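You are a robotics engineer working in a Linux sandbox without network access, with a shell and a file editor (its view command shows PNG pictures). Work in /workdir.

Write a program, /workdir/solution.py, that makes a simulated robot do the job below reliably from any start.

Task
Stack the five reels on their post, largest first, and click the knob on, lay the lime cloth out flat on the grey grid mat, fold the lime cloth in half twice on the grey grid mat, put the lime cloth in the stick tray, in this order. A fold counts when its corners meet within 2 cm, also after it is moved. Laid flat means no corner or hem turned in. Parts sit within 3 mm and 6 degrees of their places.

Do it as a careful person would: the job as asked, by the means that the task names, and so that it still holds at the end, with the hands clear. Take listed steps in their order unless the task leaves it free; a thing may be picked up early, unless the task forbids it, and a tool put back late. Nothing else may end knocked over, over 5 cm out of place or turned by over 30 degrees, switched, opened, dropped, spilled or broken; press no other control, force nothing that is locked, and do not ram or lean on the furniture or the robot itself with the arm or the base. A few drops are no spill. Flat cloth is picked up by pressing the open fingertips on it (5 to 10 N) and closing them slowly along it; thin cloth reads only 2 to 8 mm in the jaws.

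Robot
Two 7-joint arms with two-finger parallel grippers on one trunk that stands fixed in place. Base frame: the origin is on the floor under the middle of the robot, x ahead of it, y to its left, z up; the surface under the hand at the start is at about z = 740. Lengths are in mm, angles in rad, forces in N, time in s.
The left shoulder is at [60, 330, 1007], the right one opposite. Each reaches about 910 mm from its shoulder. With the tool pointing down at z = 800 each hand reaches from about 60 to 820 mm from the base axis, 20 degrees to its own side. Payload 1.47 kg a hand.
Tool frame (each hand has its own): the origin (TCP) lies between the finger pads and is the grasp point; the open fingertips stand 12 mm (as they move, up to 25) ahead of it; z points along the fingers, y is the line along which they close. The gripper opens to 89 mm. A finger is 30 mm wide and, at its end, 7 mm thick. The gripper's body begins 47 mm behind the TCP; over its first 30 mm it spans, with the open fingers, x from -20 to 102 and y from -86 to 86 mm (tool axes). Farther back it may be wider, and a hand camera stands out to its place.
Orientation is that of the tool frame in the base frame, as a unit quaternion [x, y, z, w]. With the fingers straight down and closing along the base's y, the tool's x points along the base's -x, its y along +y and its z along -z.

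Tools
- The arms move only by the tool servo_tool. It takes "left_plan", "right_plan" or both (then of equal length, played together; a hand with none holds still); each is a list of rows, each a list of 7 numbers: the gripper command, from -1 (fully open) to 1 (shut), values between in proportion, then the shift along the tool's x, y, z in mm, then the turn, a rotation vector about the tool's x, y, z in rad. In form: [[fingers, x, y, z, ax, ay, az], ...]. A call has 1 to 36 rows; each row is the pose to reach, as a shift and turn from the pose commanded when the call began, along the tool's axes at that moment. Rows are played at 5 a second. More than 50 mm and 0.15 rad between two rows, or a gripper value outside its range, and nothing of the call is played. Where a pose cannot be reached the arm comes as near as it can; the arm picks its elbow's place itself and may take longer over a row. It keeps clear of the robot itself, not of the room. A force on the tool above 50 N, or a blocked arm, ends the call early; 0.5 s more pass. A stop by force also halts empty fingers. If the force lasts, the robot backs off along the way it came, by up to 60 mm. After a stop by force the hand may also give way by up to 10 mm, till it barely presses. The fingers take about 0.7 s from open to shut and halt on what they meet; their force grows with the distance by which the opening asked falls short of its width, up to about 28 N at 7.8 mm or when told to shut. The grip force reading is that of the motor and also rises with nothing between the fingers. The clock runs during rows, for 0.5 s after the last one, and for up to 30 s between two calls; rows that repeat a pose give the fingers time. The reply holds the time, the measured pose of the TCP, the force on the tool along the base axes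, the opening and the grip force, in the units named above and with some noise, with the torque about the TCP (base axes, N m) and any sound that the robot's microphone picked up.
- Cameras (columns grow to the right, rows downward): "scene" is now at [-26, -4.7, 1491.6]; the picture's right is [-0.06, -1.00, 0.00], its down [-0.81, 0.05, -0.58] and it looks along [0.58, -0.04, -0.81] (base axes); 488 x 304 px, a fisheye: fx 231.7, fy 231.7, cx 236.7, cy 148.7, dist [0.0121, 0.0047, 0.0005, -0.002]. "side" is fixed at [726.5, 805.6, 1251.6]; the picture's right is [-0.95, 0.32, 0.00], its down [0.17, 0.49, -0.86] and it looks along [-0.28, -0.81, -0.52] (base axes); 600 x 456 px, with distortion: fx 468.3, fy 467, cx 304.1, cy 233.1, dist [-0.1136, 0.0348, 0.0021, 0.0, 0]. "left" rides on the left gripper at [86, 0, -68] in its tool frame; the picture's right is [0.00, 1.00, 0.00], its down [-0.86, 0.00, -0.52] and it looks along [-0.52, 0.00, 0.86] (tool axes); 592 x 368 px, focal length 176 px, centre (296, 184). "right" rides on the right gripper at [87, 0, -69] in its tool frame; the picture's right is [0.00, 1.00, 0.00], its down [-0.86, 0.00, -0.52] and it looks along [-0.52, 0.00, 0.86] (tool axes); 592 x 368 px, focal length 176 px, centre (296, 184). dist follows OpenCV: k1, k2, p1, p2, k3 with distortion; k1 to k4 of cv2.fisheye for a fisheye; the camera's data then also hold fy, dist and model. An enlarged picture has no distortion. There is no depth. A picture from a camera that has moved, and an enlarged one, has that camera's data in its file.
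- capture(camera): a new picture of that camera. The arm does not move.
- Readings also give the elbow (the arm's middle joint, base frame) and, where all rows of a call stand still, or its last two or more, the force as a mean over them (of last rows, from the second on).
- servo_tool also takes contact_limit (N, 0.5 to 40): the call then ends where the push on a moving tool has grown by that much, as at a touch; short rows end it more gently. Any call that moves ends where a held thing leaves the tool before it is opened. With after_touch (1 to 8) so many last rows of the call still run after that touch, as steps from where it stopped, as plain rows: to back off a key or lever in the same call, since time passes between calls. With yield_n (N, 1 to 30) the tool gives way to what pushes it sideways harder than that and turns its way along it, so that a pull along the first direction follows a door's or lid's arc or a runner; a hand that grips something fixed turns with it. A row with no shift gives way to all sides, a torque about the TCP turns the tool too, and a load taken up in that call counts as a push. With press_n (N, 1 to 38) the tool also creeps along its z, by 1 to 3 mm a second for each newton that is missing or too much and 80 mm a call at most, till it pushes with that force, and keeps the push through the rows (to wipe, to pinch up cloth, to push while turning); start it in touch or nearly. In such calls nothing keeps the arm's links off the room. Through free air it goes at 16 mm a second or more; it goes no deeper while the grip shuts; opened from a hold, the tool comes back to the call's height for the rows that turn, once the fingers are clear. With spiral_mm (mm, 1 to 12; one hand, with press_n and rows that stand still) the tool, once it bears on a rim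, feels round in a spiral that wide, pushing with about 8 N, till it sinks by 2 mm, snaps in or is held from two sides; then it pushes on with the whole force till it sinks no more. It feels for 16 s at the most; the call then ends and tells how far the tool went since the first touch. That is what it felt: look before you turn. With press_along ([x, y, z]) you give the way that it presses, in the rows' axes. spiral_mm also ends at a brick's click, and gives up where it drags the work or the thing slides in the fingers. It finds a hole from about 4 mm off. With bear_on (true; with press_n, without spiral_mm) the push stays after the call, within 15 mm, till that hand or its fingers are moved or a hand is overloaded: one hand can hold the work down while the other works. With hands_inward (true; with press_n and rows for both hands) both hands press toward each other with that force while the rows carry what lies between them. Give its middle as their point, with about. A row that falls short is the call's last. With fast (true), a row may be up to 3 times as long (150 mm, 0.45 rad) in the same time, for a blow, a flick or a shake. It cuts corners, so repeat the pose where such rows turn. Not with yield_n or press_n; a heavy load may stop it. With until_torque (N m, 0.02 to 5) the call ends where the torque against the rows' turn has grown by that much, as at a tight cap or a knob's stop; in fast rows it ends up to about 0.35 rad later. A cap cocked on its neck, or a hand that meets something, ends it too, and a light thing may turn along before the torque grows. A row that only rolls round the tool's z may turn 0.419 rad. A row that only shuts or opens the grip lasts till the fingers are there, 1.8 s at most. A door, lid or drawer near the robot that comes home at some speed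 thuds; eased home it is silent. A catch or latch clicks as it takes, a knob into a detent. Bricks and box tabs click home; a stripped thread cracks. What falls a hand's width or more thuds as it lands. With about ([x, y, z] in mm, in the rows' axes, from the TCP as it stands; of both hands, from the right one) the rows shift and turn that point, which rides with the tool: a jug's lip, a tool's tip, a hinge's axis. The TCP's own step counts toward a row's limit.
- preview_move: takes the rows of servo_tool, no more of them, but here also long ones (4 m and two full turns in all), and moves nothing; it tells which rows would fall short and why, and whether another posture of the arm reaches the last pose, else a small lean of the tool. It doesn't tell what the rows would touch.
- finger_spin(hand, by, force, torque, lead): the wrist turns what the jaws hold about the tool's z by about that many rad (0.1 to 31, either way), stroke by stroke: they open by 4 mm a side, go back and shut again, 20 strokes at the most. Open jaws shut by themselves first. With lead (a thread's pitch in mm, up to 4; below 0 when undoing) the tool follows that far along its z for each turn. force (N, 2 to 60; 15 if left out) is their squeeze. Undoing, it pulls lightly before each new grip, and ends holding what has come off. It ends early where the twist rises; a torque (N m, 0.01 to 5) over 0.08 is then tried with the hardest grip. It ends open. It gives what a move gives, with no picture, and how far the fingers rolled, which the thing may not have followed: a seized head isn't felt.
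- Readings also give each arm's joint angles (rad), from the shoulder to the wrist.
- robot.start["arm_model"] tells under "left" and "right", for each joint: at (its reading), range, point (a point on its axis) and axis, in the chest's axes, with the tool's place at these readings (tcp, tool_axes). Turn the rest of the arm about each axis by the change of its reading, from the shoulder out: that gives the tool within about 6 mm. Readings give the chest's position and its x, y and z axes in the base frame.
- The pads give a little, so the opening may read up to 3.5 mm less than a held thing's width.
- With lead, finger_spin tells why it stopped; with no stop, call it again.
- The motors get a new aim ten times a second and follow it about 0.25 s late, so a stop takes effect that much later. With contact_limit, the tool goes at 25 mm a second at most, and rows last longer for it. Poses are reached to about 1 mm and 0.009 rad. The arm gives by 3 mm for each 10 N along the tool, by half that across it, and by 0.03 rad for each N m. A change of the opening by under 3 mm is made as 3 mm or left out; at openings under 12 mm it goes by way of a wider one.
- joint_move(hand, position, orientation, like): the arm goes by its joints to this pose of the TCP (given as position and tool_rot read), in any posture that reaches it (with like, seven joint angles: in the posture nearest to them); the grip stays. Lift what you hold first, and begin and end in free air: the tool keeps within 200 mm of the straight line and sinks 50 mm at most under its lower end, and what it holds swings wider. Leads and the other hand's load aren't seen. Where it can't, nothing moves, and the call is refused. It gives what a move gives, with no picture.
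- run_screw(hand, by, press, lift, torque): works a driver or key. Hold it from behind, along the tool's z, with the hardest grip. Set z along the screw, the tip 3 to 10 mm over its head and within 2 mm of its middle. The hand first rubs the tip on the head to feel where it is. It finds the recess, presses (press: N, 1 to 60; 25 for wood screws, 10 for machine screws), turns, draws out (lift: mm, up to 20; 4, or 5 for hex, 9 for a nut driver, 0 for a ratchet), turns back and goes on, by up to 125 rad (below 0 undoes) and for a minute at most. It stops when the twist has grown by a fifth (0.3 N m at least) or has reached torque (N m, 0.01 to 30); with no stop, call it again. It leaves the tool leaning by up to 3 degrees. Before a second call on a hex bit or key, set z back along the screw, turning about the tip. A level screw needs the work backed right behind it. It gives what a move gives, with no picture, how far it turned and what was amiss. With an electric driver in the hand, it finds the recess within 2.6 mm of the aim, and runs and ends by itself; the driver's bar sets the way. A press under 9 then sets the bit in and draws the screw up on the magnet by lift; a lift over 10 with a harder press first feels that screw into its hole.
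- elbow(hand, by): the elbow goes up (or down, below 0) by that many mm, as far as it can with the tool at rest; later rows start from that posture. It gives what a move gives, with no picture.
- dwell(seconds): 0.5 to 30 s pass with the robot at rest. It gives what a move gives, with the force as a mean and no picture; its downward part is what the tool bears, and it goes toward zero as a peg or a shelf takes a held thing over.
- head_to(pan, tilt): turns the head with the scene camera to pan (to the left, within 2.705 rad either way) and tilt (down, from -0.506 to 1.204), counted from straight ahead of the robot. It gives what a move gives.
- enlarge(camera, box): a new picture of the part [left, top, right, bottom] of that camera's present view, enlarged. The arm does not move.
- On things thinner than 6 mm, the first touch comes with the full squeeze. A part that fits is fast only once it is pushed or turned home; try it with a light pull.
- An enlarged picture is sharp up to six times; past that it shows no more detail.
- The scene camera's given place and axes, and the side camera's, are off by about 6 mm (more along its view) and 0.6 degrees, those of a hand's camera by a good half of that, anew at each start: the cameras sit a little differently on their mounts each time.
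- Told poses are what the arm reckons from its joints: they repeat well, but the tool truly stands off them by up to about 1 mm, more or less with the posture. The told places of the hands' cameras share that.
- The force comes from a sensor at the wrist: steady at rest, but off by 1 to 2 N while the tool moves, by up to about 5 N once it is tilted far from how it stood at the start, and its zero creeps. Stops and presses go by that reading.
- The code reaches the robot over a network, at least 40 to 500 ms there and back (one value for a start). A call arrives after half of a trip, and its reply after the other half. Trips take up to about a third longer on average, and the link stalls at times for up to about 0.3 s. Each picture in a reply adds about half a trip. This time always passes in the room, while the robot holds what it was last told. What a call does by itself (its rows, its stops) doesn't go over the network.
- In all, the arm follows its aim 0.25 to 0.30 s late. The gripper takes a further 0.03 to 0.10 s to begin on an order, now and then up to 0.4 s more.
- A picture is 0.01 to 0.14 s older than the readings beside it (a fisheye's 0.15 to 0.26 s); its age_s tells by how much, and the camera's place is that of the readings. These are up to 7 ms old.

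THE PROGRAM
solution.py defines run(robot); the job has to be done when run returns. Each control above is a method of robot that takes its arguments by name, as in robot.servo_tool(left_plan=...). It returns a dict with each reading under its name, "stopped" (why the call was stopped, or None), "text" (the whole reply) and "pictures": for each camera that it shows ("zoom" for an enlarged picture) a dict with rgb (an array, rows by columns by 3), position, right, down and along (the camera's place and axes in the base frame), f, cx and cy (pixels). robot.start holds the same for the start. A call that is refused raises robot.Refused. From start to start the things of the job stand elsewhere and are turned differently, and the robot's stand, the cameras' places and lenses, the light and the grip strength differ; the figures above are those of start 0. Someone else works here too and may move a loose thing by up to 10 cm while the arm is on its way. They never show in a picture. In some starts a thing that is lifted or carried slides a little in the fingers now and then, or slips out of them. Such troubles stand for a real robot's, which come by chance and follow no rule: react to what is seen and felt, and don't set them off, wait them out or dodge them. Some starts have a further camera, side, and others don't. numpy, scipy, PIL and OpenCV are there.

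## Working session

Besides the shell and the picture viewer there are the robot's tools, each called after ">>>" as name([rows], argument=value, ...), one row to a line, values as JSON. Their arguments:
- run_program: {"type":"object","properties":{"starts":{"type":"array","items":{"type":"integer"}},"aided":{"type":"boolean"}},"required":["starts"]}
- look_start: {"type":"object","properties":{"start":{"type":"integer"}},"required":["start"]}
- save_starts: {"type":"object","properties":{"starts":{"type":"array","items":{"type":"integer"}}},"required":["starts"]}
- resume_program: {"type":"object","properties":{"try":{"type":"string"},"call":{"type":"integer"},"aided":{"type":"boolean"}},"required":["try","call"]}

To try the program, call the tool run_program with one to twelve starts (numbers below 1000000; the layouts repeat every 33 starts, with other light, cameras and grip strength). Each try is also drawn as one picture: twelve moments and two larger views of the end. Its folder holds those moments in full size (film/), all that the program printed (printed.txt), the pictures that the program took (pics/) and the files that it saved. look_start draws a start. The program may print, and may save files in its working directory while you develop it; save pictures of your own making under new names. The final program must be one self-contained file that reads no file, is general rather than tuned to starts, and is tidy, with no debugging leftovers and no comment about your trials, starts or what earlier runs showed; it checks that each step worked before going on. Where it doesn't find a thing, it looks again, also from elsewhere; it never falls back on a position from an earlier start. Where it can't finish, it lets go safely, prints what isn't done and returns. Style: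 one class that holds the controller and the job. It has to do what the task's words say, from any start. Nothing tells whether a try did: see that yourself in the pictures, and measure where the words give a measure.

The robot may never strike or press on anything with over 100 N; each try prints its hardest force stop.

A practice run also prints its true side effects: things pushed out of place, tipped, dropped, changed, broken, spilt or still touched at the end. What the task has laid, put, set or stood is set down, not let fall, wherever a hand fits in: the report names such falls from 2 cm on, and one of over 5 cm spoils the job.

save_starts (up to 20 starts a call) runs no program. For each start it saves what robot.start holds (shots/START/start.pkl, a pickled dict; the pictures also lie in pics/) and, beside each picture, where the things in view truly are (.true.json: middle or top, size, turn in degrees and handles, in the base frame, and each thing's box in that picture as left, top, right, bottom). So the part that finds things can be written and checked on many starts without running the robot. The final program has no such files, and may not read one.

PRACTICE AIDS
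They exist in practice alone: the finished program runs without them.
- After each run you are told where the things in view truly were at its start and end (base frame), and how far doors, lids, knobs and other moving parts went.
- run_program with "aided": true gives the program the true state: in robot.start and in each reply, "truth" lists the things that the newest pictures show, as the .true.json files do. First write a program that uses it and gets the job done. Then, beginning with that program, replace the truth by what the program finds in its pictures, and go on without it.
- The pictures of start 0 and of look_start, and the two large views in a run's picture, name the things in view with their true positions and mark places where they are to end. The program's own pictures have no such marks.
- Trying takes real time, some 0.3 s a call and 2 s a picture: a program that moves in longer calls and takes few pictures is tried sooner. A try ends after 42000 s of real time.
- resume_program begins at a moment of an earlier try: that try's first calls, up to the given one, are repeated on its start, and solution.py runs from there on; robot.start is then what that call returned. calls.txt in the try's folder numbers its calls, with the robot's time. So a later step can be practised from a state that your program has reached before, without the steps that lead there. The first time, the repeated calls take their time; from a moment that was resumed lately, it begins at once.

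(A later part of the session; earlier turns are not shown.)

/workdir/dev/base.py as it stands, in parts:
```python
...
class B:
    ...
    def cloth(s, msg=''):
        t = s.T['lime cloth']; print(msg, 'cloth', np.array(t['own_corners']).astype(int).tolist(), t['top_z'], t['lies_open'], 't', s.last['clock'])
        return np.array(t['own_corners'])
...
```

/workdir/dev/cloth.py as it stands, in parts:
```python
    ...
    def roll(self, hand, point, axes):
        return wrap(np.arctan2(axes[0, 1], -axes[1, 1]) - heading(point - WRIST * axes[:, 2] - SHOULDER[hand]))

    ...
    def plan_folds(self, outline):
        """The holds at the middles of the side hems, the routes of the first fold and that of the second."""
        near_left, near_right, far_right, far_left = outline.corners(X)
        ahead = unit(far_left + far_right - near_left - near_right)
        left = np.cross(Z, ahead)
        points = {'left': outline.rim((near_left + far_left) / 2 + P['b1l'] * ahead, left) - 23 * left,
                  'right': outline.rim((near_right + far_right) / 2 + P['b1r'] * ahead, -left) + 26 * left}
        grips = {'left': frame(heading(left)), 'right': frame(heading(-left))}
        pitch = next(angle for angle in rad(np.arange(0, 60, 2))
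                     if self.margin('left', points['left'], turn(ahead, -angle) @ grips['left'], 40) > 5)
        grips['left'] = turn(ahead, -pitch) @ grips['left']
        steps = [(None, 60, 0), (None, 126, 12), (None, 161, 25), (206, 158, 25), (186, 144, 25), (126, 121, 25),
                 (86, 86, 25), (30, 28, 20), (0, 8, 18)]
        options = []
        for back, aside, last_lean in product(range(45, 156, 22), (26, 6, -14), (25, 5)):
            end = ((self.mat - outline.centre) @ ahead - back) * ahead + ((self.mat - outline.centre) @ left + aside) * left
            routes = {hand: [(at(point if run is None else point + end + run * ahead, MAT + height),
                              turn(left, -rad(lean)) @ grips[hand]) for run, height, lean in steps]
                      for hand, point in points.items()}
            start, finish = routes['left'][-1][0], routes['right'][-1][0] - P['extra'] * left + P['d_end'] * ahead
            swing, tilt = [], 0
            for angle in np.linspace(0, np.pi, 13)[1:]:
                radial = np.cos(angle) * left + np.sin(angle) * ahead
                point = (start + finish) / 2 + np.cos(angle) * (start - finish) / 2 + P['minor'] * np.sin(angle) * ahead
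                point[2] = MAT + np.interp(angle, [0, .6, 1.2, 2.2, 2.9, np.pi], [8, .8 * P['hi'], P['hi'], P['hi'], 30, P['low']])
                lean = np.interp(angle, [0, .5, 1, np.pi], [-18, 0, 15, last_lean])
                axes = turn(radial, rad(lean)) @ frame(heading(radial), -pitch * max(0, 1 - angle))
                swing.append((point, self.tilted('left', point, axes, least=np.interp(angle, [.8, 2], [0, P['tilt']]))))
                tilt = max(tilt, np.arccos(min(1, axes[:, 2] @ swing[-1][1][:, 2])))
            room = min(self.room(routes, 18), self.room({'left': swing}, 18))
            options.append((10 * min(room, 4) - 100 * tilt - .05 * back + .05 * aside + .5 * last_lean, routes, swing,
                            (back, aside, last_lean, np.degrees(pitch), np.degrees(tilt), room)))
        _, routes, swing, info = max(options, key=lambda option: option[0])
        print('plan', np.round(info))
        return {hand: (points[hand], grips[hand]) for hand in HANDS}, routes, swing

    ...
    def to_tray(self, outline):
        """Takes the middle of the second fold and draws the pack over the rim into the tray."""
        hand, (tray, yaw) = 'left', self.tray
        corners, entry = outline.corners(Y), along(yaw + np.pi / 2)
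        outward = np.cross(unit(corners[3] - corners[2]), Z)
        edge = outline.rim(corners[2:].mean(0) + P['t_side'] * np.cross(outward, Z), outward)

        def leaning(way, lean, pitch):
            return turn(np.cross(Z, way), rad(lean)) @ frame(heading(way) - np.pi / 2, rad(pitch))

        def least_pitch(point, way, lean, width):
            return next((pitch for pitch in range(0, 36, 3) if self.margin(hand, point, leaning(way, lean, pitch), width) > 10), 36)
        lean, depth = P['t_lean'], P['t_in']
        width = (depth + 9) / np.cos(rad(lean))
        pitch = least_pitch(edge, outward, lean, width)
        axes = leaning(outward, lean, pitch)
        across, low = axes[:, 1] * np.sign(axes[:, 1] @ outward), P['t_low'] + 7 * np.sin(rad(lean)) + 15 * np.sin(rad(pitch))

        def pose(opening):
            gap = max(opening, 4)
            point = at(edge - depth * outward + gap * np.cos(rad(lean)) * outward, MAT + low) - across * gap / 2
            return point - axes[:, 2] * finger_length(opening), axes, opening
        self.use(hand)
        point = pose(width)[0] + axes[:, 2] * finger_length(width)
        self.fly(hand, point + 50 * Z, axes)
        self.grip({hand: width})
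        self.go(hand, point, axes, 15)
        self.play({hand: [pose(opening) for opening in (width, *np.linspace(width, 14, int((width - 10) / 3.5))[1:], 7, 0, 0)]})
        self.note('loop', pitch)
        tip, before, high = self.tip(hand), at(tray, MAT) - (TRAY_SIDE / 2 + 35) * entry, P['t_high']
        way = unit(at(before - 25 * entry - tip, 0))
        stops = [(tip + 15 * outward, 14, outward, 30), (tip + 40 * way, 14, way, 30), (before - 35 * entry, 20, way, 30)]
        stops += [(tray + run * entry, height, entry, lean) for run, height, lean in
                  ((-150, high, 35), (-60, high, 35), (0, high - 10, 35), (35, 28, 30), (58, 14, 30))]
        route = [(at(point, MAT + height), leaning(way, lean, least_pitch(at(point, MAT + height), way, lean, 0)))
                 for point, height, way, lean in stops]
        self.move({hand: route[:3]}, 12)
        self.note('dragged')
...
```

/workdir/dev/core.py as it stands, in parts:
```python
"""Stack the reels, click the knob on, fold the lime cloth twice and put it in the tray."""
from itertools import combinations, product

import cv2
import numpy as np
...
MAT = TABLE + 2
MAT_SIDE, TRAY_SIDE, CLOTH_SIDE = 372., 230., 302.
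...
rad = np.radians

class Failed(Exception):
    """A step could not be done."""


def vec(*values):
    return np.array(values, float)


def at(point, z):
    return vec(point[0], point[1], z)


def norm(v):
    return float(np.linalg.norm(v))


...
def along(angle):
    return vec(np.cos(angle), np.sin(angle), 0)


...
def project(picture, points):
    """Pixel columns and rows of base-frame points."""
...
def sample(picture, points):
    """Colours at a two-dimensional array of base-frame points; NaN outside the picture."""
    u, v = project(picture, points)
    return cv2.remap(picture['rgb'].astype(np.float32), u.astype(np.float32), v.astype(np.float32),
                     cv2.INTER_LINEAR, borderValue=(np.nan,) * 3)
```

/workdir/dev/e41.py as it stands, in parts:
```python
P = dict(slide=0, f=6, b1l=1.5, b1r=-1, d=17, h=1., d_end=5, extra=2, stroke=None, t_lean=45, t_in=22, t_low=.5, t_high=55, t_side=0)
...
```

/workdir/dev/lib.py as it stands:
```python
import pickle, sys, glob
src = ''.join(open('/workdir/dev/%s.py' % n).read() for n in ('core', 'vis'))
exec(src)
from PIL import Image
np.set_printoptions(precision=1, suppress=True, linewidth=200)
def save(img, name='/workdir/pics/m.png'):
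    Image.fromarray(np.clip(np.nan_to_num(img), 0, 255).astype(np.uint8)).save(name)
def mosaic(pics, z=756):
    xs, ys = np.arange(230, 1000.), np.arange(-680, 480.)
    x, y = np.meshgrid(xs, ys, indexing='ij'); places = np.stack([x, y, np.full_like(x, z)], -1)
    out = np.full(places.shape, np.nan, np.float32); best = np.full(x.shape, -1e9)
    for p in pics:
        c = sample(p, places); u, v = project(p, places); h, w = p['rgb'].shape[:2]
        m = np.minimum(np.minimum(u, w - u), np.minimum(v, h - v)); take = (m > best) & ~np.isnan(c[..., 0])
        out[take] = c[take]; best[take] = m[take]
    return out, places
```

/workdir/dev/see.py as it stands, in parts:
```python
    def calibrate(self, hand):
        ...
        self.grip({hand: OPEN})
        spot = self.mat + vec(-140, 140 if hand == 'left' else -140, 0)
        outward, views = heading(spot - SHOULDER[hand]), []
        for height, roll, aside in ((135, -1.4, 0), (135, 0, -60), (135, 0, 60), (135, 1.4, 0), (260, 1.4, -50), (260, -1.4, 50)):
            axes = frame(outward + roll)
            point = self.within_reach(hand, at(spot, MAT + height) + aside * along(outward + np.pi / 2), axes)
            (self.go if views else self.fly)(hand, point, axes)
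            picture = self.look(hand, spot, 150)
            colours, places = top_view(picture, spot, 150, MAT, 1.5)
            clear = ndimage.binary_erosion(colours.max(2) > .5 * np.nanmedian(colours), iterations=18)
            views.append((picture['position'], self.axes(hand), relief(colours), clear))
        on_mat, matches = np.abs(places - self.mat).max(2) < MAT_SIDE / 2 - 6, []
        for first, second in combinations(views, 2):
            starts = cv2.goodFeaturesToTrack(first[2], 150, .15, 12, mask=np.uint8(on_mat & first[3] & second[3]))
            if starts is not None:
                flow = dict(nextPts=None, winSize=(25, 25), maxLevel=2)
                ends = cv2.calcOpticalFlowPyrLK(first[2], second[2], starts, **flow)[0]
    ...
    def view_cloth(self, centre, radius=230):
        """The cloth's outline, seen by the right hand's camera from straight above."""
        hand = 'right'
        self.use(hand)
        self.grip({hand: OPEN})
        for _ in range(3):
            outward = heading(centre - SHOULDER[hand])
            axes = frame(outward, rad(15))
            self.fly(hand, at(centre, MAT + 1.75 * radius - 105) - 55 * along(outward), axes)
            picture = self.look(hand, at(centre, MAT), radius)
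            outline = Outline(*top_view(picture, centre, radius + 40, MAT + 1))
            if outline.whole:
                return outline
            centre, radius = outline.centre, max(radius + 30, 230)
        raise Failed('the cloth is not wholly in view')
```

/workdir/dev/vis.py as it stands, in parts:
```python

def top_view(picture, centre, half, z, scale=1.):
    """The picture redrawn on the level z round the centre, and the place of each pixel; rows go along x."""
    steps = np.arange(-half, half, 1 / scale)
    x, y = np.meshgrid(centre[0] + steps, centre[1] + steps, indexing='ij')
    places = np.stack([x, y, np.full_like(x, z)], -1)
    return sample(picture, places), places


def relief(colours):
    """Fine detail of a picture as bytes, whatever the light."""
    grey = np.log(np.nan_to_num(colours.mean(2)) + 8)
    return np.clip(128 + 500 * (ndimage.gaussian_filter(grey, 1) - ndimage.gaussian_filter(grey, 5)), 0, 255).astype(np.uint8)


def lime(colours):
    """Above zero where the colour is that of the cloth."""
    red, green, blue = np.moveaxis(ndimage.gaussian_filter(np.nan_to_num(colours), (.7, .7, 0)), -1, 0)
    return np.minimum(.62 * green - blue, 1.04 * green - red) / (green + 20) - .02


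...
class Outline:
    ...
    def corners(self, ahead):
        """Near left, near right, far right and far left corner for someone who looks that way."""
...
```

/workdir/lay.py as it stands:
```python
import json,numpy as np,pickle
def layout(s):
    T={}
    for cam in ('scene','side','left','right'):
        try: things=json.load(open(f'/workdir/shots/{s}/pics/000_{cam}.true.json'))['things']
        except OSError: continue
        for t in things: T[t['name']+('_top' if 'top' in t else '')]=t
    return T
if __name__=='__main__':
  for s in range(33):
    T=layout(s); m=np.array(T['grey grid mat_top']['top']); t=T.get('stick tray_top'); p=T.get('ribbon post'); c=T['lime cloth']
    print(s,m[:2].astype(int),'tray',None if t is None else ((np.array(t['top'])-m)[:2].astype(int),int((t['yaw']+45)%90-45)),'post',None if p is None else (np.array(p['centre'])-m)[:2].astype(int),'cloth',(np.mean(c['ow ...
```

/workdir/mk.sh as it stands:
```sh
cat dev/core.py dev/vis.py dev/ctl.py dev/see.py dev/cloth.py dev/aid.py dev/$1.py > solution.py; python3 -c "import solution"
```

View /workdir/pics/m.png

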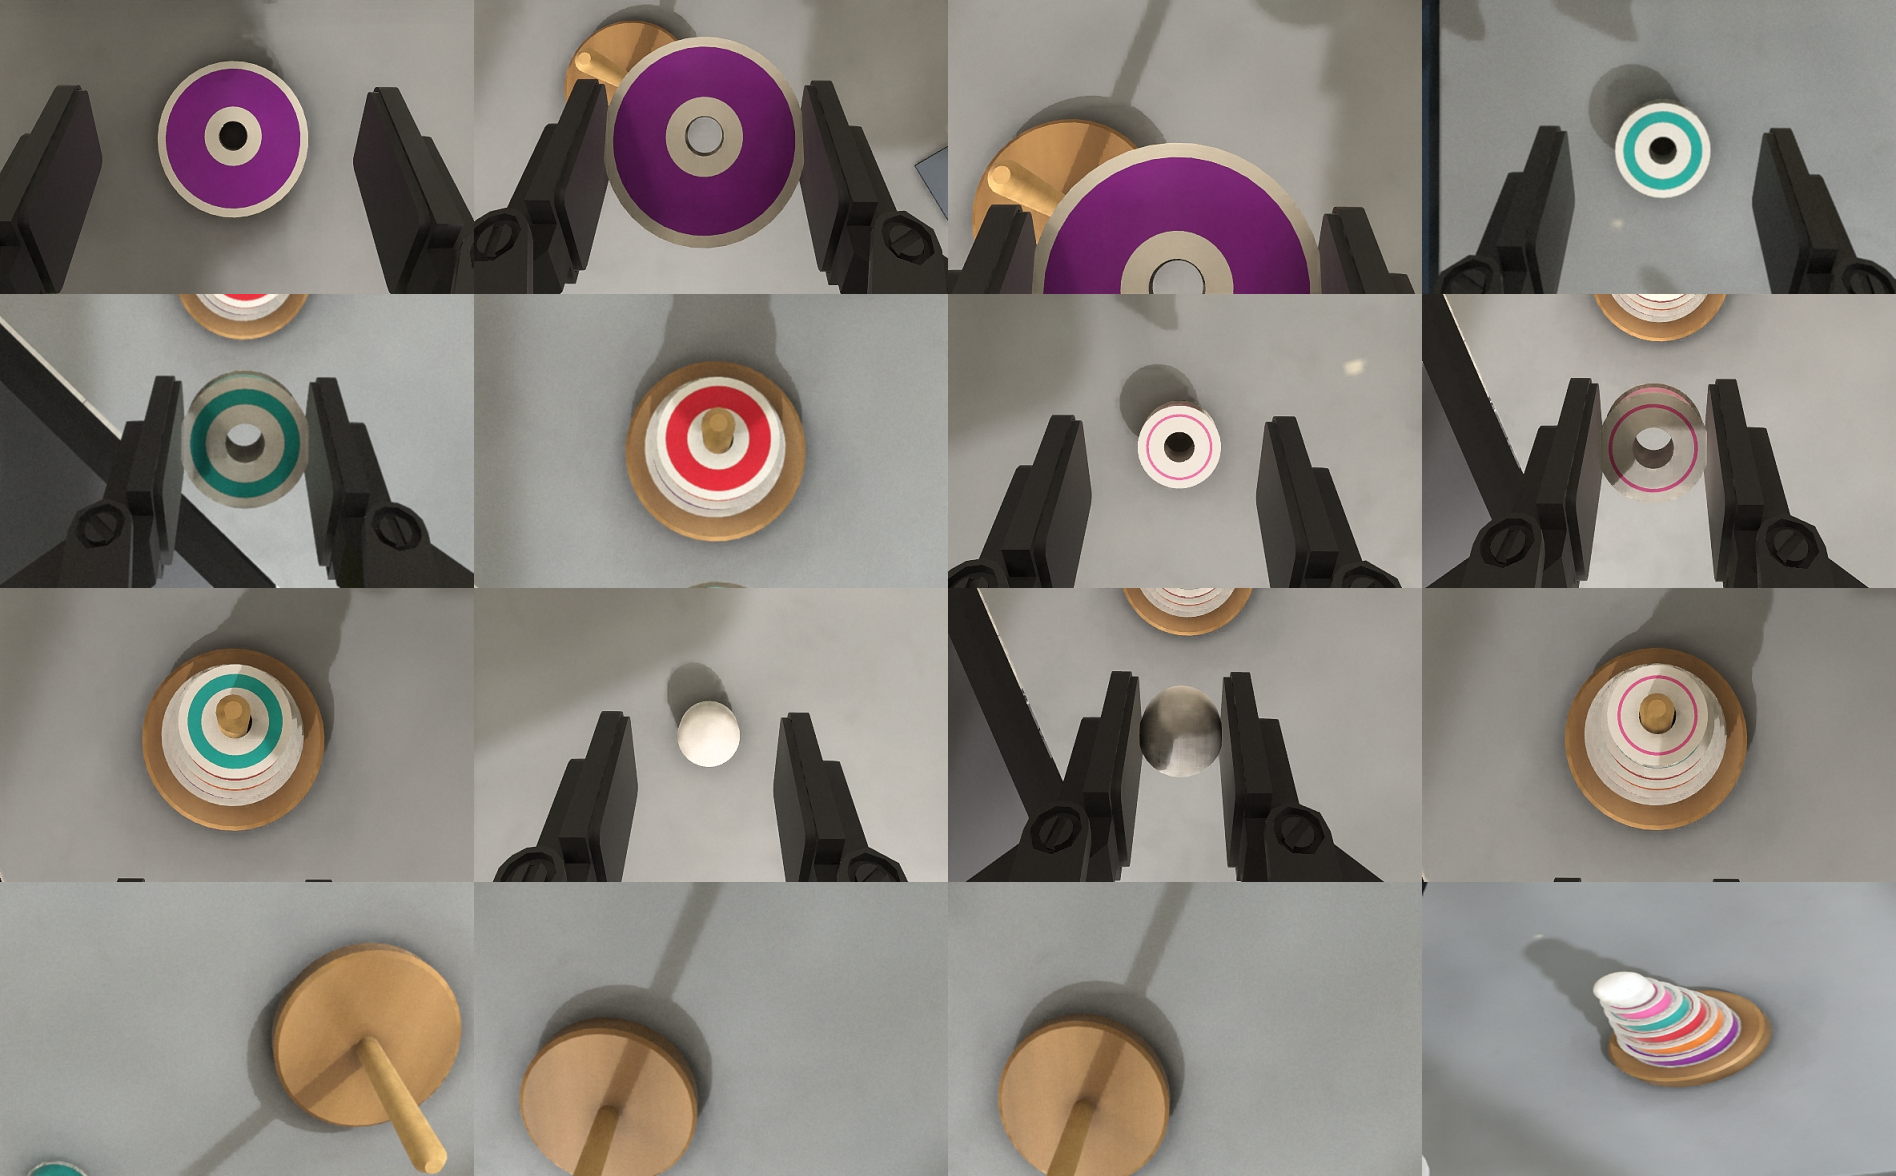

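```bash
cd /workdir && python3 - <<'E'
exec(open('/workdir/dev/lib.py').read())
S=pickle.load(open('/workdir/runs/034_start12/shots.pkl','rb'))
# radial profiles on close views
for x in S:
    if x['tag'].startswith('part'):
        n=x['tag'][5:]; t=x['T'][n]; c=at(t['centre'],756 if 'reel' in n else 750); p=x['pic']
        col,pl=top_view(p,c,36,c[2],5); g=np.log(np.nan_to_num(col).min(2)+8)
        # centre by symmetry
        rr=np.arange(0,34,.1); ways=np.array([along(a) for a in np.arange(72)*np.pi/36])
        def prof(c): return np.log(sample(p,c+rr[None,:,None]*ways[:,None])+8)
        from scipy.optimize import minimize
        f=lambda d:-np.sum(np.diff(ndimage.gaussian_filter1d(np.nanmedian(prof(c+[*d,0]),0),3,axis=0),axis=0)**2)
        best=min(((f((a,b)),a,b) for a in np.arange(-7,7,.7) for b in np.arange(-7,7,.7)))
        d=minimize(f,best[1:],method='Nelder-Mead').x; P=np.nanmedian(prof(c+[*d,0]),0); s=ndimage.gaussian_filter1d(P.min(1),2,order=1)
        e=[(round(rr[i],1),round(float(s[i]*100))) for i in range(1,len(s)-1) if abs(s[i])>.012 and abs(s[i])>=abs(s[i-1]) and abs(s[i])>abs(s[i+1])]
        R=t['size'][0]/2
        print(n,t['size'],d,e,'hole',np.exp(P[20])-8,'hub',np.exp(P[85])-8,'ring',np.exp(P[int((11+R-3)*5)])-8,'out',np.exp(P[330])-8)
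for s in (1,2,4,6,7,16,22,23,30):
    S=pickle.load(open(f'/workdir/runs/058_start{s}/shots.pkl','rb')); sv=[x for x in S if x['tag']=='survey']; T=sv[-1]['T']
    m,pl=mosaic([x['pic'] for x in sv],742); L=np.log(m+8); br=ndimage.gaussian_filter(np.nan_to_num(L[...,2]-L[...,0]),2)
    mat=vec(*T['grey grid mat_top']['top']); d=np.abs(pl-mat)[...,:2].max(2); lm=ndimage.binary_dilation(lime(m)>0,iterations=6)
    tr=np.abs(pl-vec(*T['stick tray_top']['top']))[...,:2].max(2)<90; po=np.linalg.norm((pl-vec(*T['ribbon post']['centre']))[...,:2],axis=2)<22
    q=lambda k:np.percentile(br[k]-np.median(br),[3,50,97]).round(2).tolist()
    print(s,'med %.2f'%np.median(br),'mat',q((d<170)&~lm),'table',q((d>205)&(d<300)&(pl[...,1]<mat[1])),'tray',q(tr),'post',q(po))
E
```

```text
purple satin reel [58.0, 57.0, 16.0] [-2.3  3.1] [(np.float64(4.5), -3), (np.float64(5.3), 35), (np.float64(10.3), 2), (np.float64(11.0), -24), (np.float64(25.7), 24), (np.float64(26.3), -2), (np.float64(28.8), -16), (np.float64(29.5), 2)] hole [25.9 23.3 20.5] hub [191.5 178.1 155.5] ring [115.4  37.5 109.2] out [91.6 86.5 78.8]
orange satin reel [51.0, 50.0, 16.0] [ 0.  -2.3] [(np.float64(0.4), -2), (np.float64(2.7), 1), (np.float64(4.3), 28), (np.float64(10.5), -17), (np.float64(21.1), 17), (np.float64(22.1), -7), (np.float64(22.9), -3), (np.float64(23.9), 8), (np.float64(24.4), -7)] hole [14.7 14.  11.3] hub [195.5 188.7 167.8] ring [196.4  99.4  30.5] out [117.9 117.  109.8]
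red satin reel [44.0, 43.0, 16.0] [0.  2.9] [(np.float64(4.5), 36), (np.float64(10.6), -20), (np.float64(18.5), 17), (np.float64(19.1), -14), (np.float64(19.7), 1), (np.float64(20.2), -2), (np.float64(21.5), 7)] hole [28.3 23.  15.8] hub [246.8 235.  221.1] ring [234.6  56.2  66.4] out [163.1 158.3 151.2]
teal satin reel [37.0, 36.0, 16.0] [ 1.  -0.7] [(np.float64(0.4), 1), (np.float64(1.9), -2), (np.float64(4.3), 28), (np.float64(10.5), -16), (np.float64(12.1), 3), (np.float64(13.3), -4), (np.float64(14.4), 16), (np.float64(15.5), -5), (np.float64(17.1), 6), (np.float64(17.7), -8)] hole [18.4 16.  12.2] hub [229.2 225.2 210.7] ring [ 69.6 170.8 157.8] out [144.9 145.9 142.4]
pink satin reel [30.0, 29.0, 16.0] [2.1 4.2] [(np.float64(3.5), 35), (np.float64(7.3), -3), (np.float64(7.8), 3), (np.float64(13.1), -2), (np.float64(13.8), -6)] hole [33.4 28.2 20.7] hub [241.9 229.1 216.3] ring [241.4 229.3 216.3] out [163.1 159.  151.7]
post knob [24.0, 24.0, 20.0] [4.3 4.9] [(np.float64(9.9), -8), (np.float64(11.2), 5)] hole [212.9 199.7 178.9] hub [172.7 162.  141.4] ring [112.4 106.   94.5] out [173.7 168.5 162.3]
1 med -0.07 mat [0.09, 0.12, 0.17] table [-0.11, -0.0, 0.03] tray [-0.9, -0.46, -0.32] post [-0.72, -0.7, -0.66]
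2 med -0.04 mat [0.1, 0.16, 0.18] table [-0.06, -0.01, 0.02] tray [-0.87, -0.45, -0.33] post [-0.71, -0.69, -0.68]
4 med -0.08 mat [0.11, 0.13, 0.19] table [-0.12, -0.01, 0.03] tray [-0.9, -0.45, -0.32] post [-0.74, -0.71, -0.68]
6 med -0.16 mat [0.11, 0.14, 0.18] table [-0.69, 0.01, 0.03] tray [-0.88, -0.41, -0.28] post [-0.72, -0.7, -0.67]
7 med -0.04 mat [0.11, 0.14, 0.19] table [-0.05, 0.0, 0.03] tray [-0.87, -0.41, -0.29] post [-0.71, -0.67, -0.58]
16 med -0.11 mat [0.11, 0.16, 0.19] table [-0.1, 0.01, 0.03] tray [-0.84, -0.4, -0.27] post [-0.73, -0.69, -0.59]
22 med -0.03 mat [0.11, 0.13, 0.18] table [-0.38, 0.01, 0.02] tray [-0.88, -0.46, -0.33] post [-0.73, -0.69, -0.64]
23 med -0.04 mat [0.1, 0.14, 0.18] table [-0.06, -0.01, 0.02] tray [-0.89, -0.46, -0.32] post [-0.72, -0.69, -0.65]
30 med 0.04 mat [0.1, 0.13, 0.18] table [-0.05, -0.01, 0.03] tray [-0.88, -0.45, -0.32] post [-0.68, -0.65, -0.62]
```

```bash
cd /workdir && cp dev/vis.py dev/vis_v1.py && cat > dev/find.py <<'E'


def shades(colours):
    """Redness, blueness and brightness as logarithms, to which light and colour cast only add constants."""
    red, green, blue = np.moveaxis(np.log(np.asarray(colours, np.float32) + 8), -1, 0)
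    return np.stack([red - green, blue - green, (red + green + blue) / 6], -1)


def likeness(colours, rings):
    """How well a top view matches, round each pixel, concentric rings of (inner radius, outer radius, colour)."""
    reach = int(rings[-1][1]) + 1
    distance = np.hypot(*np.mgrid[-reach:reach + 1, -reach:reach + 1])
    pattern, mask = np.zeros((*distance.shape, 3), np.float32), np.zeros(distance.shape, np.float32)
    for inner, outer, colour in rings:
        ring = (distance >= inner) & (distance < outer)
        pattern[ring], mask[ring] = shades(colour), 1
    mask /= mask.sum()
    pattern -= np.tensordot(mask, pattern, 2)
    seen = shades(colours)
    seen = np.nan_to_num(seen - np.nanmedian(seen[::4, ::4], (0, 1)))
    spread = cv2.filter2D((seen ** 2).sum(2), -1, mask) - (cv2.filter2D(seen, -1, mask) ** 2).sum(2)
    shared = sum(cv2.filter2D(seen[..., k], -1, mask * pattern[..., k]) for k in range(3))
    own = (mask * (pattern ** 2).sum(2)).sum()
    score = shared / np.sqrt(own * np.maximum(spread, own / 6))
    return score * (cv2.filter2D(np.float32(np.isnan(colours[..., 0])), -1, mask) < .1)


WHITE, DARK, GREY, WOOD = (232, 228, 220), (35, 33, 30), (150, 150, 150), (200, 145, 95)
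REELS = {'purple reel': (29, (140, 45, 150)), 'orange reel': (25.5, (235, 120, 40)), 'red reel': (22, (225, 52, 66)),
         'teal reel': (18.5, (70, 175, 165)), 'pink reel': (15, (235, 120, 175))}
RINGS = {n: [(0, 5, DARK), (5.5, 11, WHITE), (11, r - 3, c), (r - 3, r - .5, WHITE)] for n, (r, c) in REELS.items()}
RINGS['knob'] = [(0, 10, WHITE), (15, 21, GREY)]
RINGS['post'] = [(14, 38, WOOD), (43, 54, GREY)]
E
cat > dev/t.py <<'E'
exec(open('/workdir/dev/lib.py').read()); exec(open('/workdir/dev/find.py').read())
import time, warnings; warnings.simplefilter('ignore')
TN={n:n.replace(' reel',' satin reel') for n in REELS}; TN.update(knob='post knob',post='ribbon post')
for d in sorted(glob.glob('/workdir/runs/058_*'))+['/workdir/runs/034_start12']:
    S=pickle.load(open(d+'/shots.pkl','rb')); sv=[x for x in S if x['tag']=='survey']; T=sv[-1]['T']; t0=time.time()
    m,pl=mosaic([x['pic'] for x in sv],756); out=[]
    for n,r in RINGS.items():
        sc=likeness(m,r); c=vec(*T[TN[n]]['centre']); near=np.linalg.norm((pl-c)[...,:2],axis=2)<30
        if n=='knob':
            for k in REELS: sc[np.linalg.norm((pl-vec(*T[TN[k]]['centre']))[...,:2],axis=2)<REELS[k][0]+12]=0
        i=np.argmax(sc*~near)
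        out.append('%s %.2f/%.2f'%(n[:3],sc[near].max(),sc[~near].max())+(str(pl.reshape(-1,3)[i,:2].astype(int)) if n in('knob','post') else ''))
    print(d[-7:],*out,'%.1f'%(time.time()-t0))
E
python3 dev/t.py
```

```text
_start1 pur 0.89/0.33 ora 0.85/0.28 red 0.89/0.41 tea 0.88/0.23 pin 0.78/0.35 kno 0.87/0.74[693 479] pos 0.93/0.68[582 479] 2.3
start16 pur 0.87/0.32 ora 0.87/0.29 red 0.88/0.38 tea 0.83/0.22 pin 0.76/0.46 kno 0.91/0.71[ 300 -530] pos 0.91/0.46[465 215] 2.3
_start2 pur 0.89/0.24 ora 0.85/0.29 red 0.88/0.39 tea 0.87/0.22 pin 0.76/0.38 kno 0.74/0.62[725 426] pos 0.81/0.55[615 435] 2.3
start22 pur 0.88/0.29 ora 0.88/0.28 red 0.87/0.35 tea 0.89/0.21 pin 0.77/0.43 kno 0.78/0.61[246 -87] pos 0.89/0.54[659 400] 2.3
start23 pur 0.88/0.33 ora 0.89/0.30 red 0.90/0.42 tea 0.88/0.24 pin 0.78/0.46 kno 0.77/0.63[ 278 -531] pos 0.89/0.55[ 591 -680] 2.3
start30 pur 0.87/0.31 ora 0.83/0.26 red 0.88/0.38 tea 0.88/0.24 pin 0.77/0.39 kno 0.81/0.70[ 303 -547] pos 0.92/0.69[ 556 -680] 2.2
_start4 pur 0.91/0.28 ora 0.89/0.29 red 0.89/0.41 tea 0.88/0.22 pin 0.81/0.40 kno 0.91/0.63[ 283 -541] pos 0.93/0.71[ 552 -680] 2.3
_start6 pur 0.89/0.25 ora 0.89/0.30 red 0.89/0.41 tea 0.85/0.24 pin 0.78/0.48 kno 0.82/0.69[ 279 -551] pos 0.90/0.44[403 269] 2.3
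_start7 pur 0.88/0.29 ora 0.84/0.28 red 0.87/0.38 tea 0.85/0.23 pin 0.81/0.48 kno 0.84/0.73[ 307 -541] pos 0.92/0.45[408 136] 2.3
start12 pur 0.88/0.26 ora 0.88/0.28 red 0.89/0.36 tea 0.86/0.22 pin 0.79/0.47 kno 0.82/0.72[ 269 -553] pos 0.91/0.43[ 556 -576] 2.3
```

```bash
cd /workdir && cat > dev/t.py <<'E'
exec(open('/workdir/dev/lib.py').read()); exec(open('/workdir/dev/find.py').read())
import time, warnings; warnings.simplefilter('ignore')
TN={n:n.replace(' reel',' satin reel') for n in REELS}; TN.update(knob='post knob',post='ribbon post')
def allround(m, rin, rout, k):
    g=ndimage.gaussian_filter(np.log(np.nan_to_num(m).min(2)+8),1.5)
    inner=cv2.erode(g,cv2.getStructuringElement(cv2.MORPH_ELLIPSE,(2*rin+1,)*2))
    ring=np.sort([np.roll(g,np.round(rout*along(a)[:2]).astype(int),(0,1)) for a in np.arange(12)*np.pi/6],0)
    return inner-ring[-k]
for d in sorted(glob.glob('/workdir/runs/058_*'))+['/workdir/runs/034_start12']:
    S=pickle.load(open(d+'/shots.pkl','rb')); sv=[x for x in S if x['tag']=='survey']; T=sv[-1]['T']; t0=time.time()
    m,pl=mosaic([x['pic'] for x in sv],753); out=[]; n='knob'
    for sc in (likeness(m,[(0,10,WHITE),(15,32,GREY)]),likeness(m,[(0,11,WHITE),(11,30,GREY)]),allround(m,5,20,1),allround(m,5,20,3),allround(m,6,19,4)):
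        c=vec(*T[TN[n]]['centre']); near=np.linalg.norm((pl-c)[...,:2],axis=2)<30
        for k in REELS: sc[np.linalg.norm((pl-vec(*T[TN[k]]['centre']))[...,:2],axis=2)<REELS[k][0]+12]=0
        sc[pl[...,1]>T['grey grid mat_top']['top'][1]+470]=0
        i=np.argmax(sc*~near)
        out.append('%.2f/%.2f'%(sc[near].max(),sc[~near].max())+(str(pl.reshape(-1,3)[i,:2].astype(int))))
    print(d[-7:],*out)
E
python3 dev/t.py
```

```text
_start1 0.79/0.53[ 277 -550] 0.73/0.50[ 275 -550] 0.56/0.14[ 540 -676] 0.58/0.29[ 276 -551] 0.58/0.30[ 278 -551]
start16 0.79/0.64[ 302 -532] 0.73/0.59[ 302 -532] 0.45/0.11[ 299 -535] 0.49/0.22[ 300 -536] 0.47/0.27[764 350]
_start2 0.51/0.47[ 999 -360] 0.51/0.42[ 999 -359] 0.13/0.09[ 442 -146] 0.15/0.23[828  61] 0.14/0.26[717 222]
start22 0.64/0.49[ 816 -625] 0.61/0.41[ 813 -625] 0.30/0.10[ 406 -217] 0.38/0.25[857  -3] 0.37/0.29[825  -2]
start23 0.64/0.54[ 279 -533] 0.62/0.50[ 277 -534] 0.38/0.08[ 283 -533] 0.40/0.29[ 535 -663] 0.39/0.30[671 204]
start30 0.68/0.61[ 303 -550] 0.66/0.56[ 303 -550] 0.43/0.07[ 550 -677] 0.44/0.24[ 301 -552] 0.46/0.26[ 305 -551]
_start4 0.79/0.55[ 284 -543] 0.73/0.51[ 282 -544] 0.42/0.09[ 284 -542] 0.45/0.28[ 284 -544] 0.45/0.29[704 255]
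_start6 0.72/0.62[ 281 -554] 0.68/0.57[ 281 -553] 0.41/0.08[ 279 -558] 0.43/0.18[ 277 -557] 0.42/0.29[681 377]
_start7 0.74/0.62[ 308 -544] 0.70/0.59[ 308 -543] 0.42/0.09[ 308 -543] 0.44/0.25[998 339] 0.43/0.31[666 391]
start12 0.73/0.63[ 270 -556] 0.69/0.58[ 270 -556] 0.42/0.10[ 270 -559] 0.44/0.25[993 359] 0.43/0.29[666 343]
```

```bash
cd /workdir && python3 - <<'E'
from lay import *
for s in range(33):
    T=layout(s); o=[(n[:6],t['tilt'],t['centre'][2]) for n,t in T.items() if ('reel' in n or 'post' in n) and (t.get('tilt') or t['centre'][2] not in (748,750,794))]
    if o: print(s,o)
E
grep -n "heard" -r runs/034_start12/printed.txt | cut -c1-300; cat runs/034_start12/printed.txt | cut -c1-200 | tail -22
```

```text
20 [('ribbon', 2, 796.0)]
23 [('orange', 3, 749.0)]
14:15 855.5538747182927 24.0 [] ['stopped', 'text', 'clock', 'chest position', 'chest axes', 'head pan, tilt', 'heard', 'truth', 'pictures']
cal done 57 70.1
  stop: servo_tool stopped in row 21 (right hand): the force on the tool changed by as much as was 
purple right [ 0.  46.  62.5] clear 8 w 57.3 57.3 err [ 0.   0.9 -0. ] top-seat 1.9 [-1.2, -0.2, 0.8] [ 1.3  0.7 -0.1  2.2  0.1 -0.5  0. ]
  stop: servo_tool stopped in row 18 (left hand): the force on the tool changed by as much as was a
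orange left [-45.   30.   44.1] clear 109 w 50.6 50.6 err [0.9 0.4 0.6] top-seat 1.6 [-0.4, 0.1, 0.7] [ 0.6 -0.4 -0.1  3.  -1.   0.6  2.2]
  stop: servo_tool stopped in row 14 (right hand): the force on the tool changed by as much as was 
red sa right [ 0.  30.  66.8] clear 44 w 43.5 43.5 err [ 0.3 -0.8 -0.3] top-seat 1.9 [-1.0, -0.1, 0.6] [ 1.1  0.5  0.   2.  -0.   0.1  0. ]
  stop: servo_tool stopped in row 11 (left hand): the force on the tool changed by as much as was a
teal s left [ 0.  30.  44.2] clear 56 w 36.5 36.5 err [-0.2  1.1 -0.4] top-seat 2.3 [-0.6, 0.2, 0.6] [ 0.7 -0.6 -0.1  3.  -0.9  0.8  2. ]
  stop: servo_tool stopped in row 8 (right hand): the force on the tool changed by as much as was a
pink s right [-15.   30.   66.6] clear 73 w 29.4 29.4 err [-0.4 -0.1  0.1] top-seat 1.9 [-0.8, 0.1, 0.9] [ 1.1  0.4  0.   2.  -0.1  0.1  0.1]
  stop: servo_tool stopped in row 5 (right hand): the force on the tool changed by as much as was a
post k right [ 0.  30.  66.6] clear 384 w 24.0 24.0 err [-0.8  0.8  0.4] top-seat 4.2 [-0.8, 0.1, 0.8] [ 1.1  0.4  0.   2.  -0.   0.2  0. ]
15 855.5538747182927 24.0 [] ['stopped', 'text', 'clock', 'chest position', 'chest axes', 'head pan, tilt', 'heard', 'truth', 'pictures']
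25 852.3217196319108 24.0 [] ['stopped', 'text', 'clock', 'chest position', 'chest axes', 'head pan, tilt', 'truth', 'pictures']
[([314.0, 260.0, 764.0], 0), ([314.0, 259.0, 780.0], 0), ([314.0, 259.0, 796.0], 0), ([314.0, 259.0, 812.0], 0), ([314.0, 259.0, 828.0], 0), ([314.0, 259.0, 847.0], 0)] 272
```

```bash
cd /workdir && mkdir -p dev/old && cp dev/{core,vis,ctl,see,cloth,aid}.py dev/old/ && python3 - <<'E'
s=open('dev/core.py').read()
s=s.replace('''

class Failed(Exception):
    """A step could not be done."""
''','''
WHITE, DARK, GREY, WOOD = (232, 228, 220), (35, 33, 30), (150, 150, 150), (200, 145, 95)
REELS = (('purple reel', 29, (140, 45, 150)), ('orange reel', 25.5, (235, 120, 40)), ('red reel', 22, (225, 52, 66)),
         ('teal reel', 18.5, (70, 175, 165)), ('pink reel', 15, (235, 120, 175)))
''')
s=s.replace("from itertools import combinations, product\n","from itertools import combinations, product\nfrom types import SimpleNamespace\n")
open('dev/core.py','w').write(s)
for n in ('vis','ctl','see','cloth'):
    s=open(f'dev/{n}.py').read().replace('raise Failed(','raise RuntimeError('); open(f'dev/{n}.py','w').write(s)
s=open('dev/cloth.py').read()
for a,b in (("P['b1l']",'1.5'),(" + P['b1r'] * ahead",' - ahead'),("- P['extra'] * left + P['d_end'] * ahead","+ 7 * left"),("P['minor']",'105'),(".8 * P['hi'], P['hi'], P['hi'], 30, P['low']",'44, 55, 55, 30, 19'),("P['tilt']",'25'),
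            ("P['t_side']",'25'),("P['t_lean'], P['t_in']",'30, 21'),("P['t_low']",'.5'),("P['t_high']",'40')):
    assert a in s,a; s=s.replace(a,b)
s=s.replace("        corners, entry = outline.corners(Y), along(yaw + np.pi / 2)\n","        corners, entry, tray = outline.corners(Y), along(yaw + np.pi / 2), tray + 20 * along(yaw)\n")
open('dev/cloth.py','w').write(s)
s=open('dev/vis.py').read()
a=s.index('def top_view'); b=s.index('def relief')
s=s[:a]+'''def top_view(pictures, centre, half, scale=1.):
    """The pictures redrawn on the level of the centre, and the place of each pixel; rows go along x."""
    x, y = np.meshgrid(*(np.arange(-reach, reach, 1 / scale) for reach in np.broadcast_to(half, 2)), indexing='ij')
    places = centre + np.stack([x, y, 0 * x], -1)
    colours, nearest = np.full(places.shape, np.nan, np.float32), np.full(x.shape, np.inf)
    for picture in pictures:
        seen, (u, v) = sample(picture, places), project(picture, places)
        gains = (colours / (seen + 1))[::3, ::3, 1]
        if np.isfinite(gains).any():
            seen *= np.nanmedian(gains)
        distance = np.hypot(u - picture['rgb'].shape[1] / 2, v - picture['rgb'].shape[0] / 2)
        better = (distance < nearest) & np.isfinite(seen[..., 0])
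        colours[better], nearest[better] = seen[better], distance[better]
    return colours, places


def shades(colours):
    """Redness, blueness and brightness as logarithms, to which light and colour cast only add constants."""
    red, green, blue = np.moveaxis(np.log(np.asarray(colours, np.float32) + 8), -1, 0)
    return np.stack([red - green, blue - green, (red + green + blue) / 6], -1)


def likeness(colours, rings):
    """How well a top view matches, round each pixel, concentric rings of (inner radius, outer radius, colour)."""
    reach = int(rings[-1][1]) + 1
    distance = np.hypot(*np.mgrid[-reach:reach + 1, -reach:reach + 1])
    pattern, mask = np.zeros((*distance.shape, 3), np.float32), np.zeros(distance.shape, np.float32)
    for inner, outer, colour in rings:
        ring = (distance >= inner) & (distance < outer)
        pattern[ring], mask[ring] = shades(colour), 1
    mask /= mask.sum()
    pattern -= np.tensordot(mask, pattern, 2)
    seen = np.nan_to_num(shades(colours) - shades(GREY))
    spread = cv2.filter2D((seen ** 2).sum(2), -1, mask) - (cv2.filter2D(seen, -1, mask) ** 2).sum(2)
    shared = sum(cv2.filter2D(seen[..., k], -1, mask * pattern[..., k]) for k in range(3))
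    own = (mask * (pattern ** 2).sum(2)).sum()
    shown = cv2.filter2D(np.float32(np.isfinite(colours[..., 0])), -1, mask, borderType=cv2.BORDER_CONSTANT)
    return shared / np.sqrt(own * np.maximum(spread, own / 6)) * (shown > .9)


def prominence(colours, inner, outer):
    """How much whiter a disc round each pixel is than anything on a wider circle."""
    white = ndimage.gaussian_filter(np.log(np.nan_to_num(colours).min(2) + 8), 1.5)
    around = [np.roll(white, np.round(outer * way[:2]).astype(int), (0, 1)) for way in circle(1, 12)[1]]
    return cv2.erode(white, cv2.getStructuringElement(cv2.MORPH_ELLIPSE, (2 * inner + 1,) * 2)) - np.max(around, 0)


def circle(radius, count=48):
    """Points on a circle and their outward normals."""
    normals = np.array([along(angle) for angle in np.arange(count) * 2 * np.pi / count])
    return radius * normals, normals


def square(side, yaw):
    """Points on a square and their outward normals."""
    normals = np.repeat([along(yaw + quarter * np.pi / 2) for quarter in range(4)], 12, 0)
    return side * (normals / 2 + np.tile(np.linspace(-.47, .47, 12), 4)[:, None] * np.cross(Z, normals)), normals


def find_shape(signal, places, shapes, floor, rising=True):
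    """The score, place and number of the shape across which the signal rises (or changes) most all round."""
    pixel, signal = places[1, 0, 0] - places[0, 0, 0], np.atleast_3d(signal)
    slopes = np.nan_to_num([ndimage.gaussian_filter(signal, (1.5, 1.5, 0), order=order) for order in ((1, 0, 0), (0, 1, 0))])
    slopes /= np.sqrt((slopes ** 2).sum((0, 3), keepdims=True)) + floor
    found = []
    for number, (points, normals) in enumerate(shapes):
        score = 0
        for point, normal in zip(points, normals):
            slope = np.float32(normal[0]) * slopes[0] + np.float32(normal[1]) * slopes[1]
            slope = slope[..., 0] if rising else np.linalg.norm(slope, axis=2)
            score = score + np.roll(slope, -np.round(point[:2] / pixel).astype(int), (0, 1)) / len(points)
        found.append((score.max(), number, places.reshape(-1, 3)[score.argmax()]))
    score, number, place = max(found, key=lambda option: option[0])
    return score, place, number


def coolness(colours):
    return np.log(colours[..., 2] + 8) - np.log(colours[..., 0] + 8)


def find_mat(colours, places):
    """The score and centre of the bluish square, going by grey pixels alone."""
    grey = np.abs(shades(colours)[..., :2]).max(2) < .3
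    shapes = [square(MAT_SIDE, yaw) for yaw in rad(np.arange(-45, 45, 3))]
    return find_shape(np.where(grey, -coolness(colours), np.nan), places, shapes, .02)[:2]


def find_tray(colours, places):
    """The score, centre and yaw of the wooden square."""
    signal = np.where(lime(colours) > 0, np.nan, np.maximum(coolness(colours), -.45))
    yaws = rad(np.arange(-45, 45, 2))
    score, place, number = find_shape(signal, places, [square(TRAY_SIDE, yaw) for yaw in yaws], .04)
    return score, place, yaws[number]


'''+s[b:]
open('dev/vis.py','w').write(s)
s=open('dev/see.py').read()
s=s.replace("top_view(picture, spot, 150, MAT, 1.5)","top_view([picture], at(spot, MAT), 150, 1.5)").replace("top_view(picture, centre, radius + 40, MAT + 1)","top_view([picture], at(centre, MAT + 1), radius + 40)")
open('dev/see.py','w').write(s)
E
cat > dev/t.py <<'E'
exec(open('/workdir/dev/lib.py').read())
import time
for d in sorted(glob.glob('/workdir/runs/058_*'))+['/workdir/runs/034_start12']:
    S=pickle.load(open(d+'/shots.pkl','rb')); sv=[x for x in S if x['tag']=='survey']; T=sv[-1]['T']; t0=time.time(); pics=[x['pic'] for x in sv]
    def small(z):
        c,p=top_view(pics,vec(620,-110,z),(420,620)); return ndimage.uniform_filter(np.nan_to_num(c),(3,3,0))[::3,::3]+0*c[::3,::3],p[::3,::3]
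    m=find_mat(*small(MAT)); t=find_tray(*small(764)); tr=T['stick tray_top']
    print(d[-7:],'mat %.2f'%m[0],(m[1]-T['grey grid mat_top']['top'])[:2],'tray %.2f'%t[0],(t[1]-tr['top'])[:2],'%.0f'%(np.degrees(t[2])-((tr['yaw']+45)%90-45)),'%.1f'%(time.time()-t0),end=' | ')
    for x in S:
        if x['tag']=='look':
            c,p=top_view([x['pic']],vec(*T['grey grid mat_top']['top']),300); m=find_mat(ndimage.uniform_filter(np.nan_to_num(c),(3,3,0))[::3,::3]+0*c[::3,::3],p[::3,::3]); print('%.2f'%m[0],(m[1]-T['grey grid mat_top']['top'])[:2],end=' ')
    print()
E
python3 dev/t.py
```

```text
_start1 mat 0.43 [-18.   1.] tray 0.53 [-30.  -2.] 1 2.2 | 0.28 [-3.  3.] 0.48 [-3.  3.] 
start16 mat 0.46 [ 7. 14.] tray 0.43 [-11.   9.] 0 1.9 | 0.32 [0. 3.] 0.48 [-3.  3.] 
_start2 mat 0.41 [ 9. -6.] tray 0.46 [-8. -8.] 0 2.0 | 0.38 [0. 3.] 0.46 [0. 3.] 
start22 mat 0.49 [7. 5.] tray 0.46 [6. 5.] 0 2.5 | 0.54 [3. 3.] 0.58 [0. 3.] 
start23 mat 0.47 [-6. 16.] tray 0.47 [-21.  11.] 1 2.6 | 0.40 [0. 0.] 0.43 [0. 0.] 
start30 mat 0.48 [0. 1.] tray 0.55 [-17.  -4.] 0 2.1 | 0.37 [ 3. -3.] 0.46 [0. 3.] 
_start4 mat 0.38 [0. 1.] tray 0.45 [1. 2.] -1 2.3 | 0.28 [ 3. -3.] 0.45 [0. 3.] 
_start6 mat 0.41 [-3.  6.] tray 0.37 [-8.  4.] 0 2.0 | 0.30 [ 0. -3.] 0.41 [0. 3.] 
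_start7 mat 0.54 [18. 12.] tray 0.51 [-1.  4.] 2 2.4 | 0.53 [3. 0.] 0.44 [-3.  0.] 
start12 mat 0.41 [3. 9.] tray 0.45 [-12.   5.] 1 2.2 | 
```

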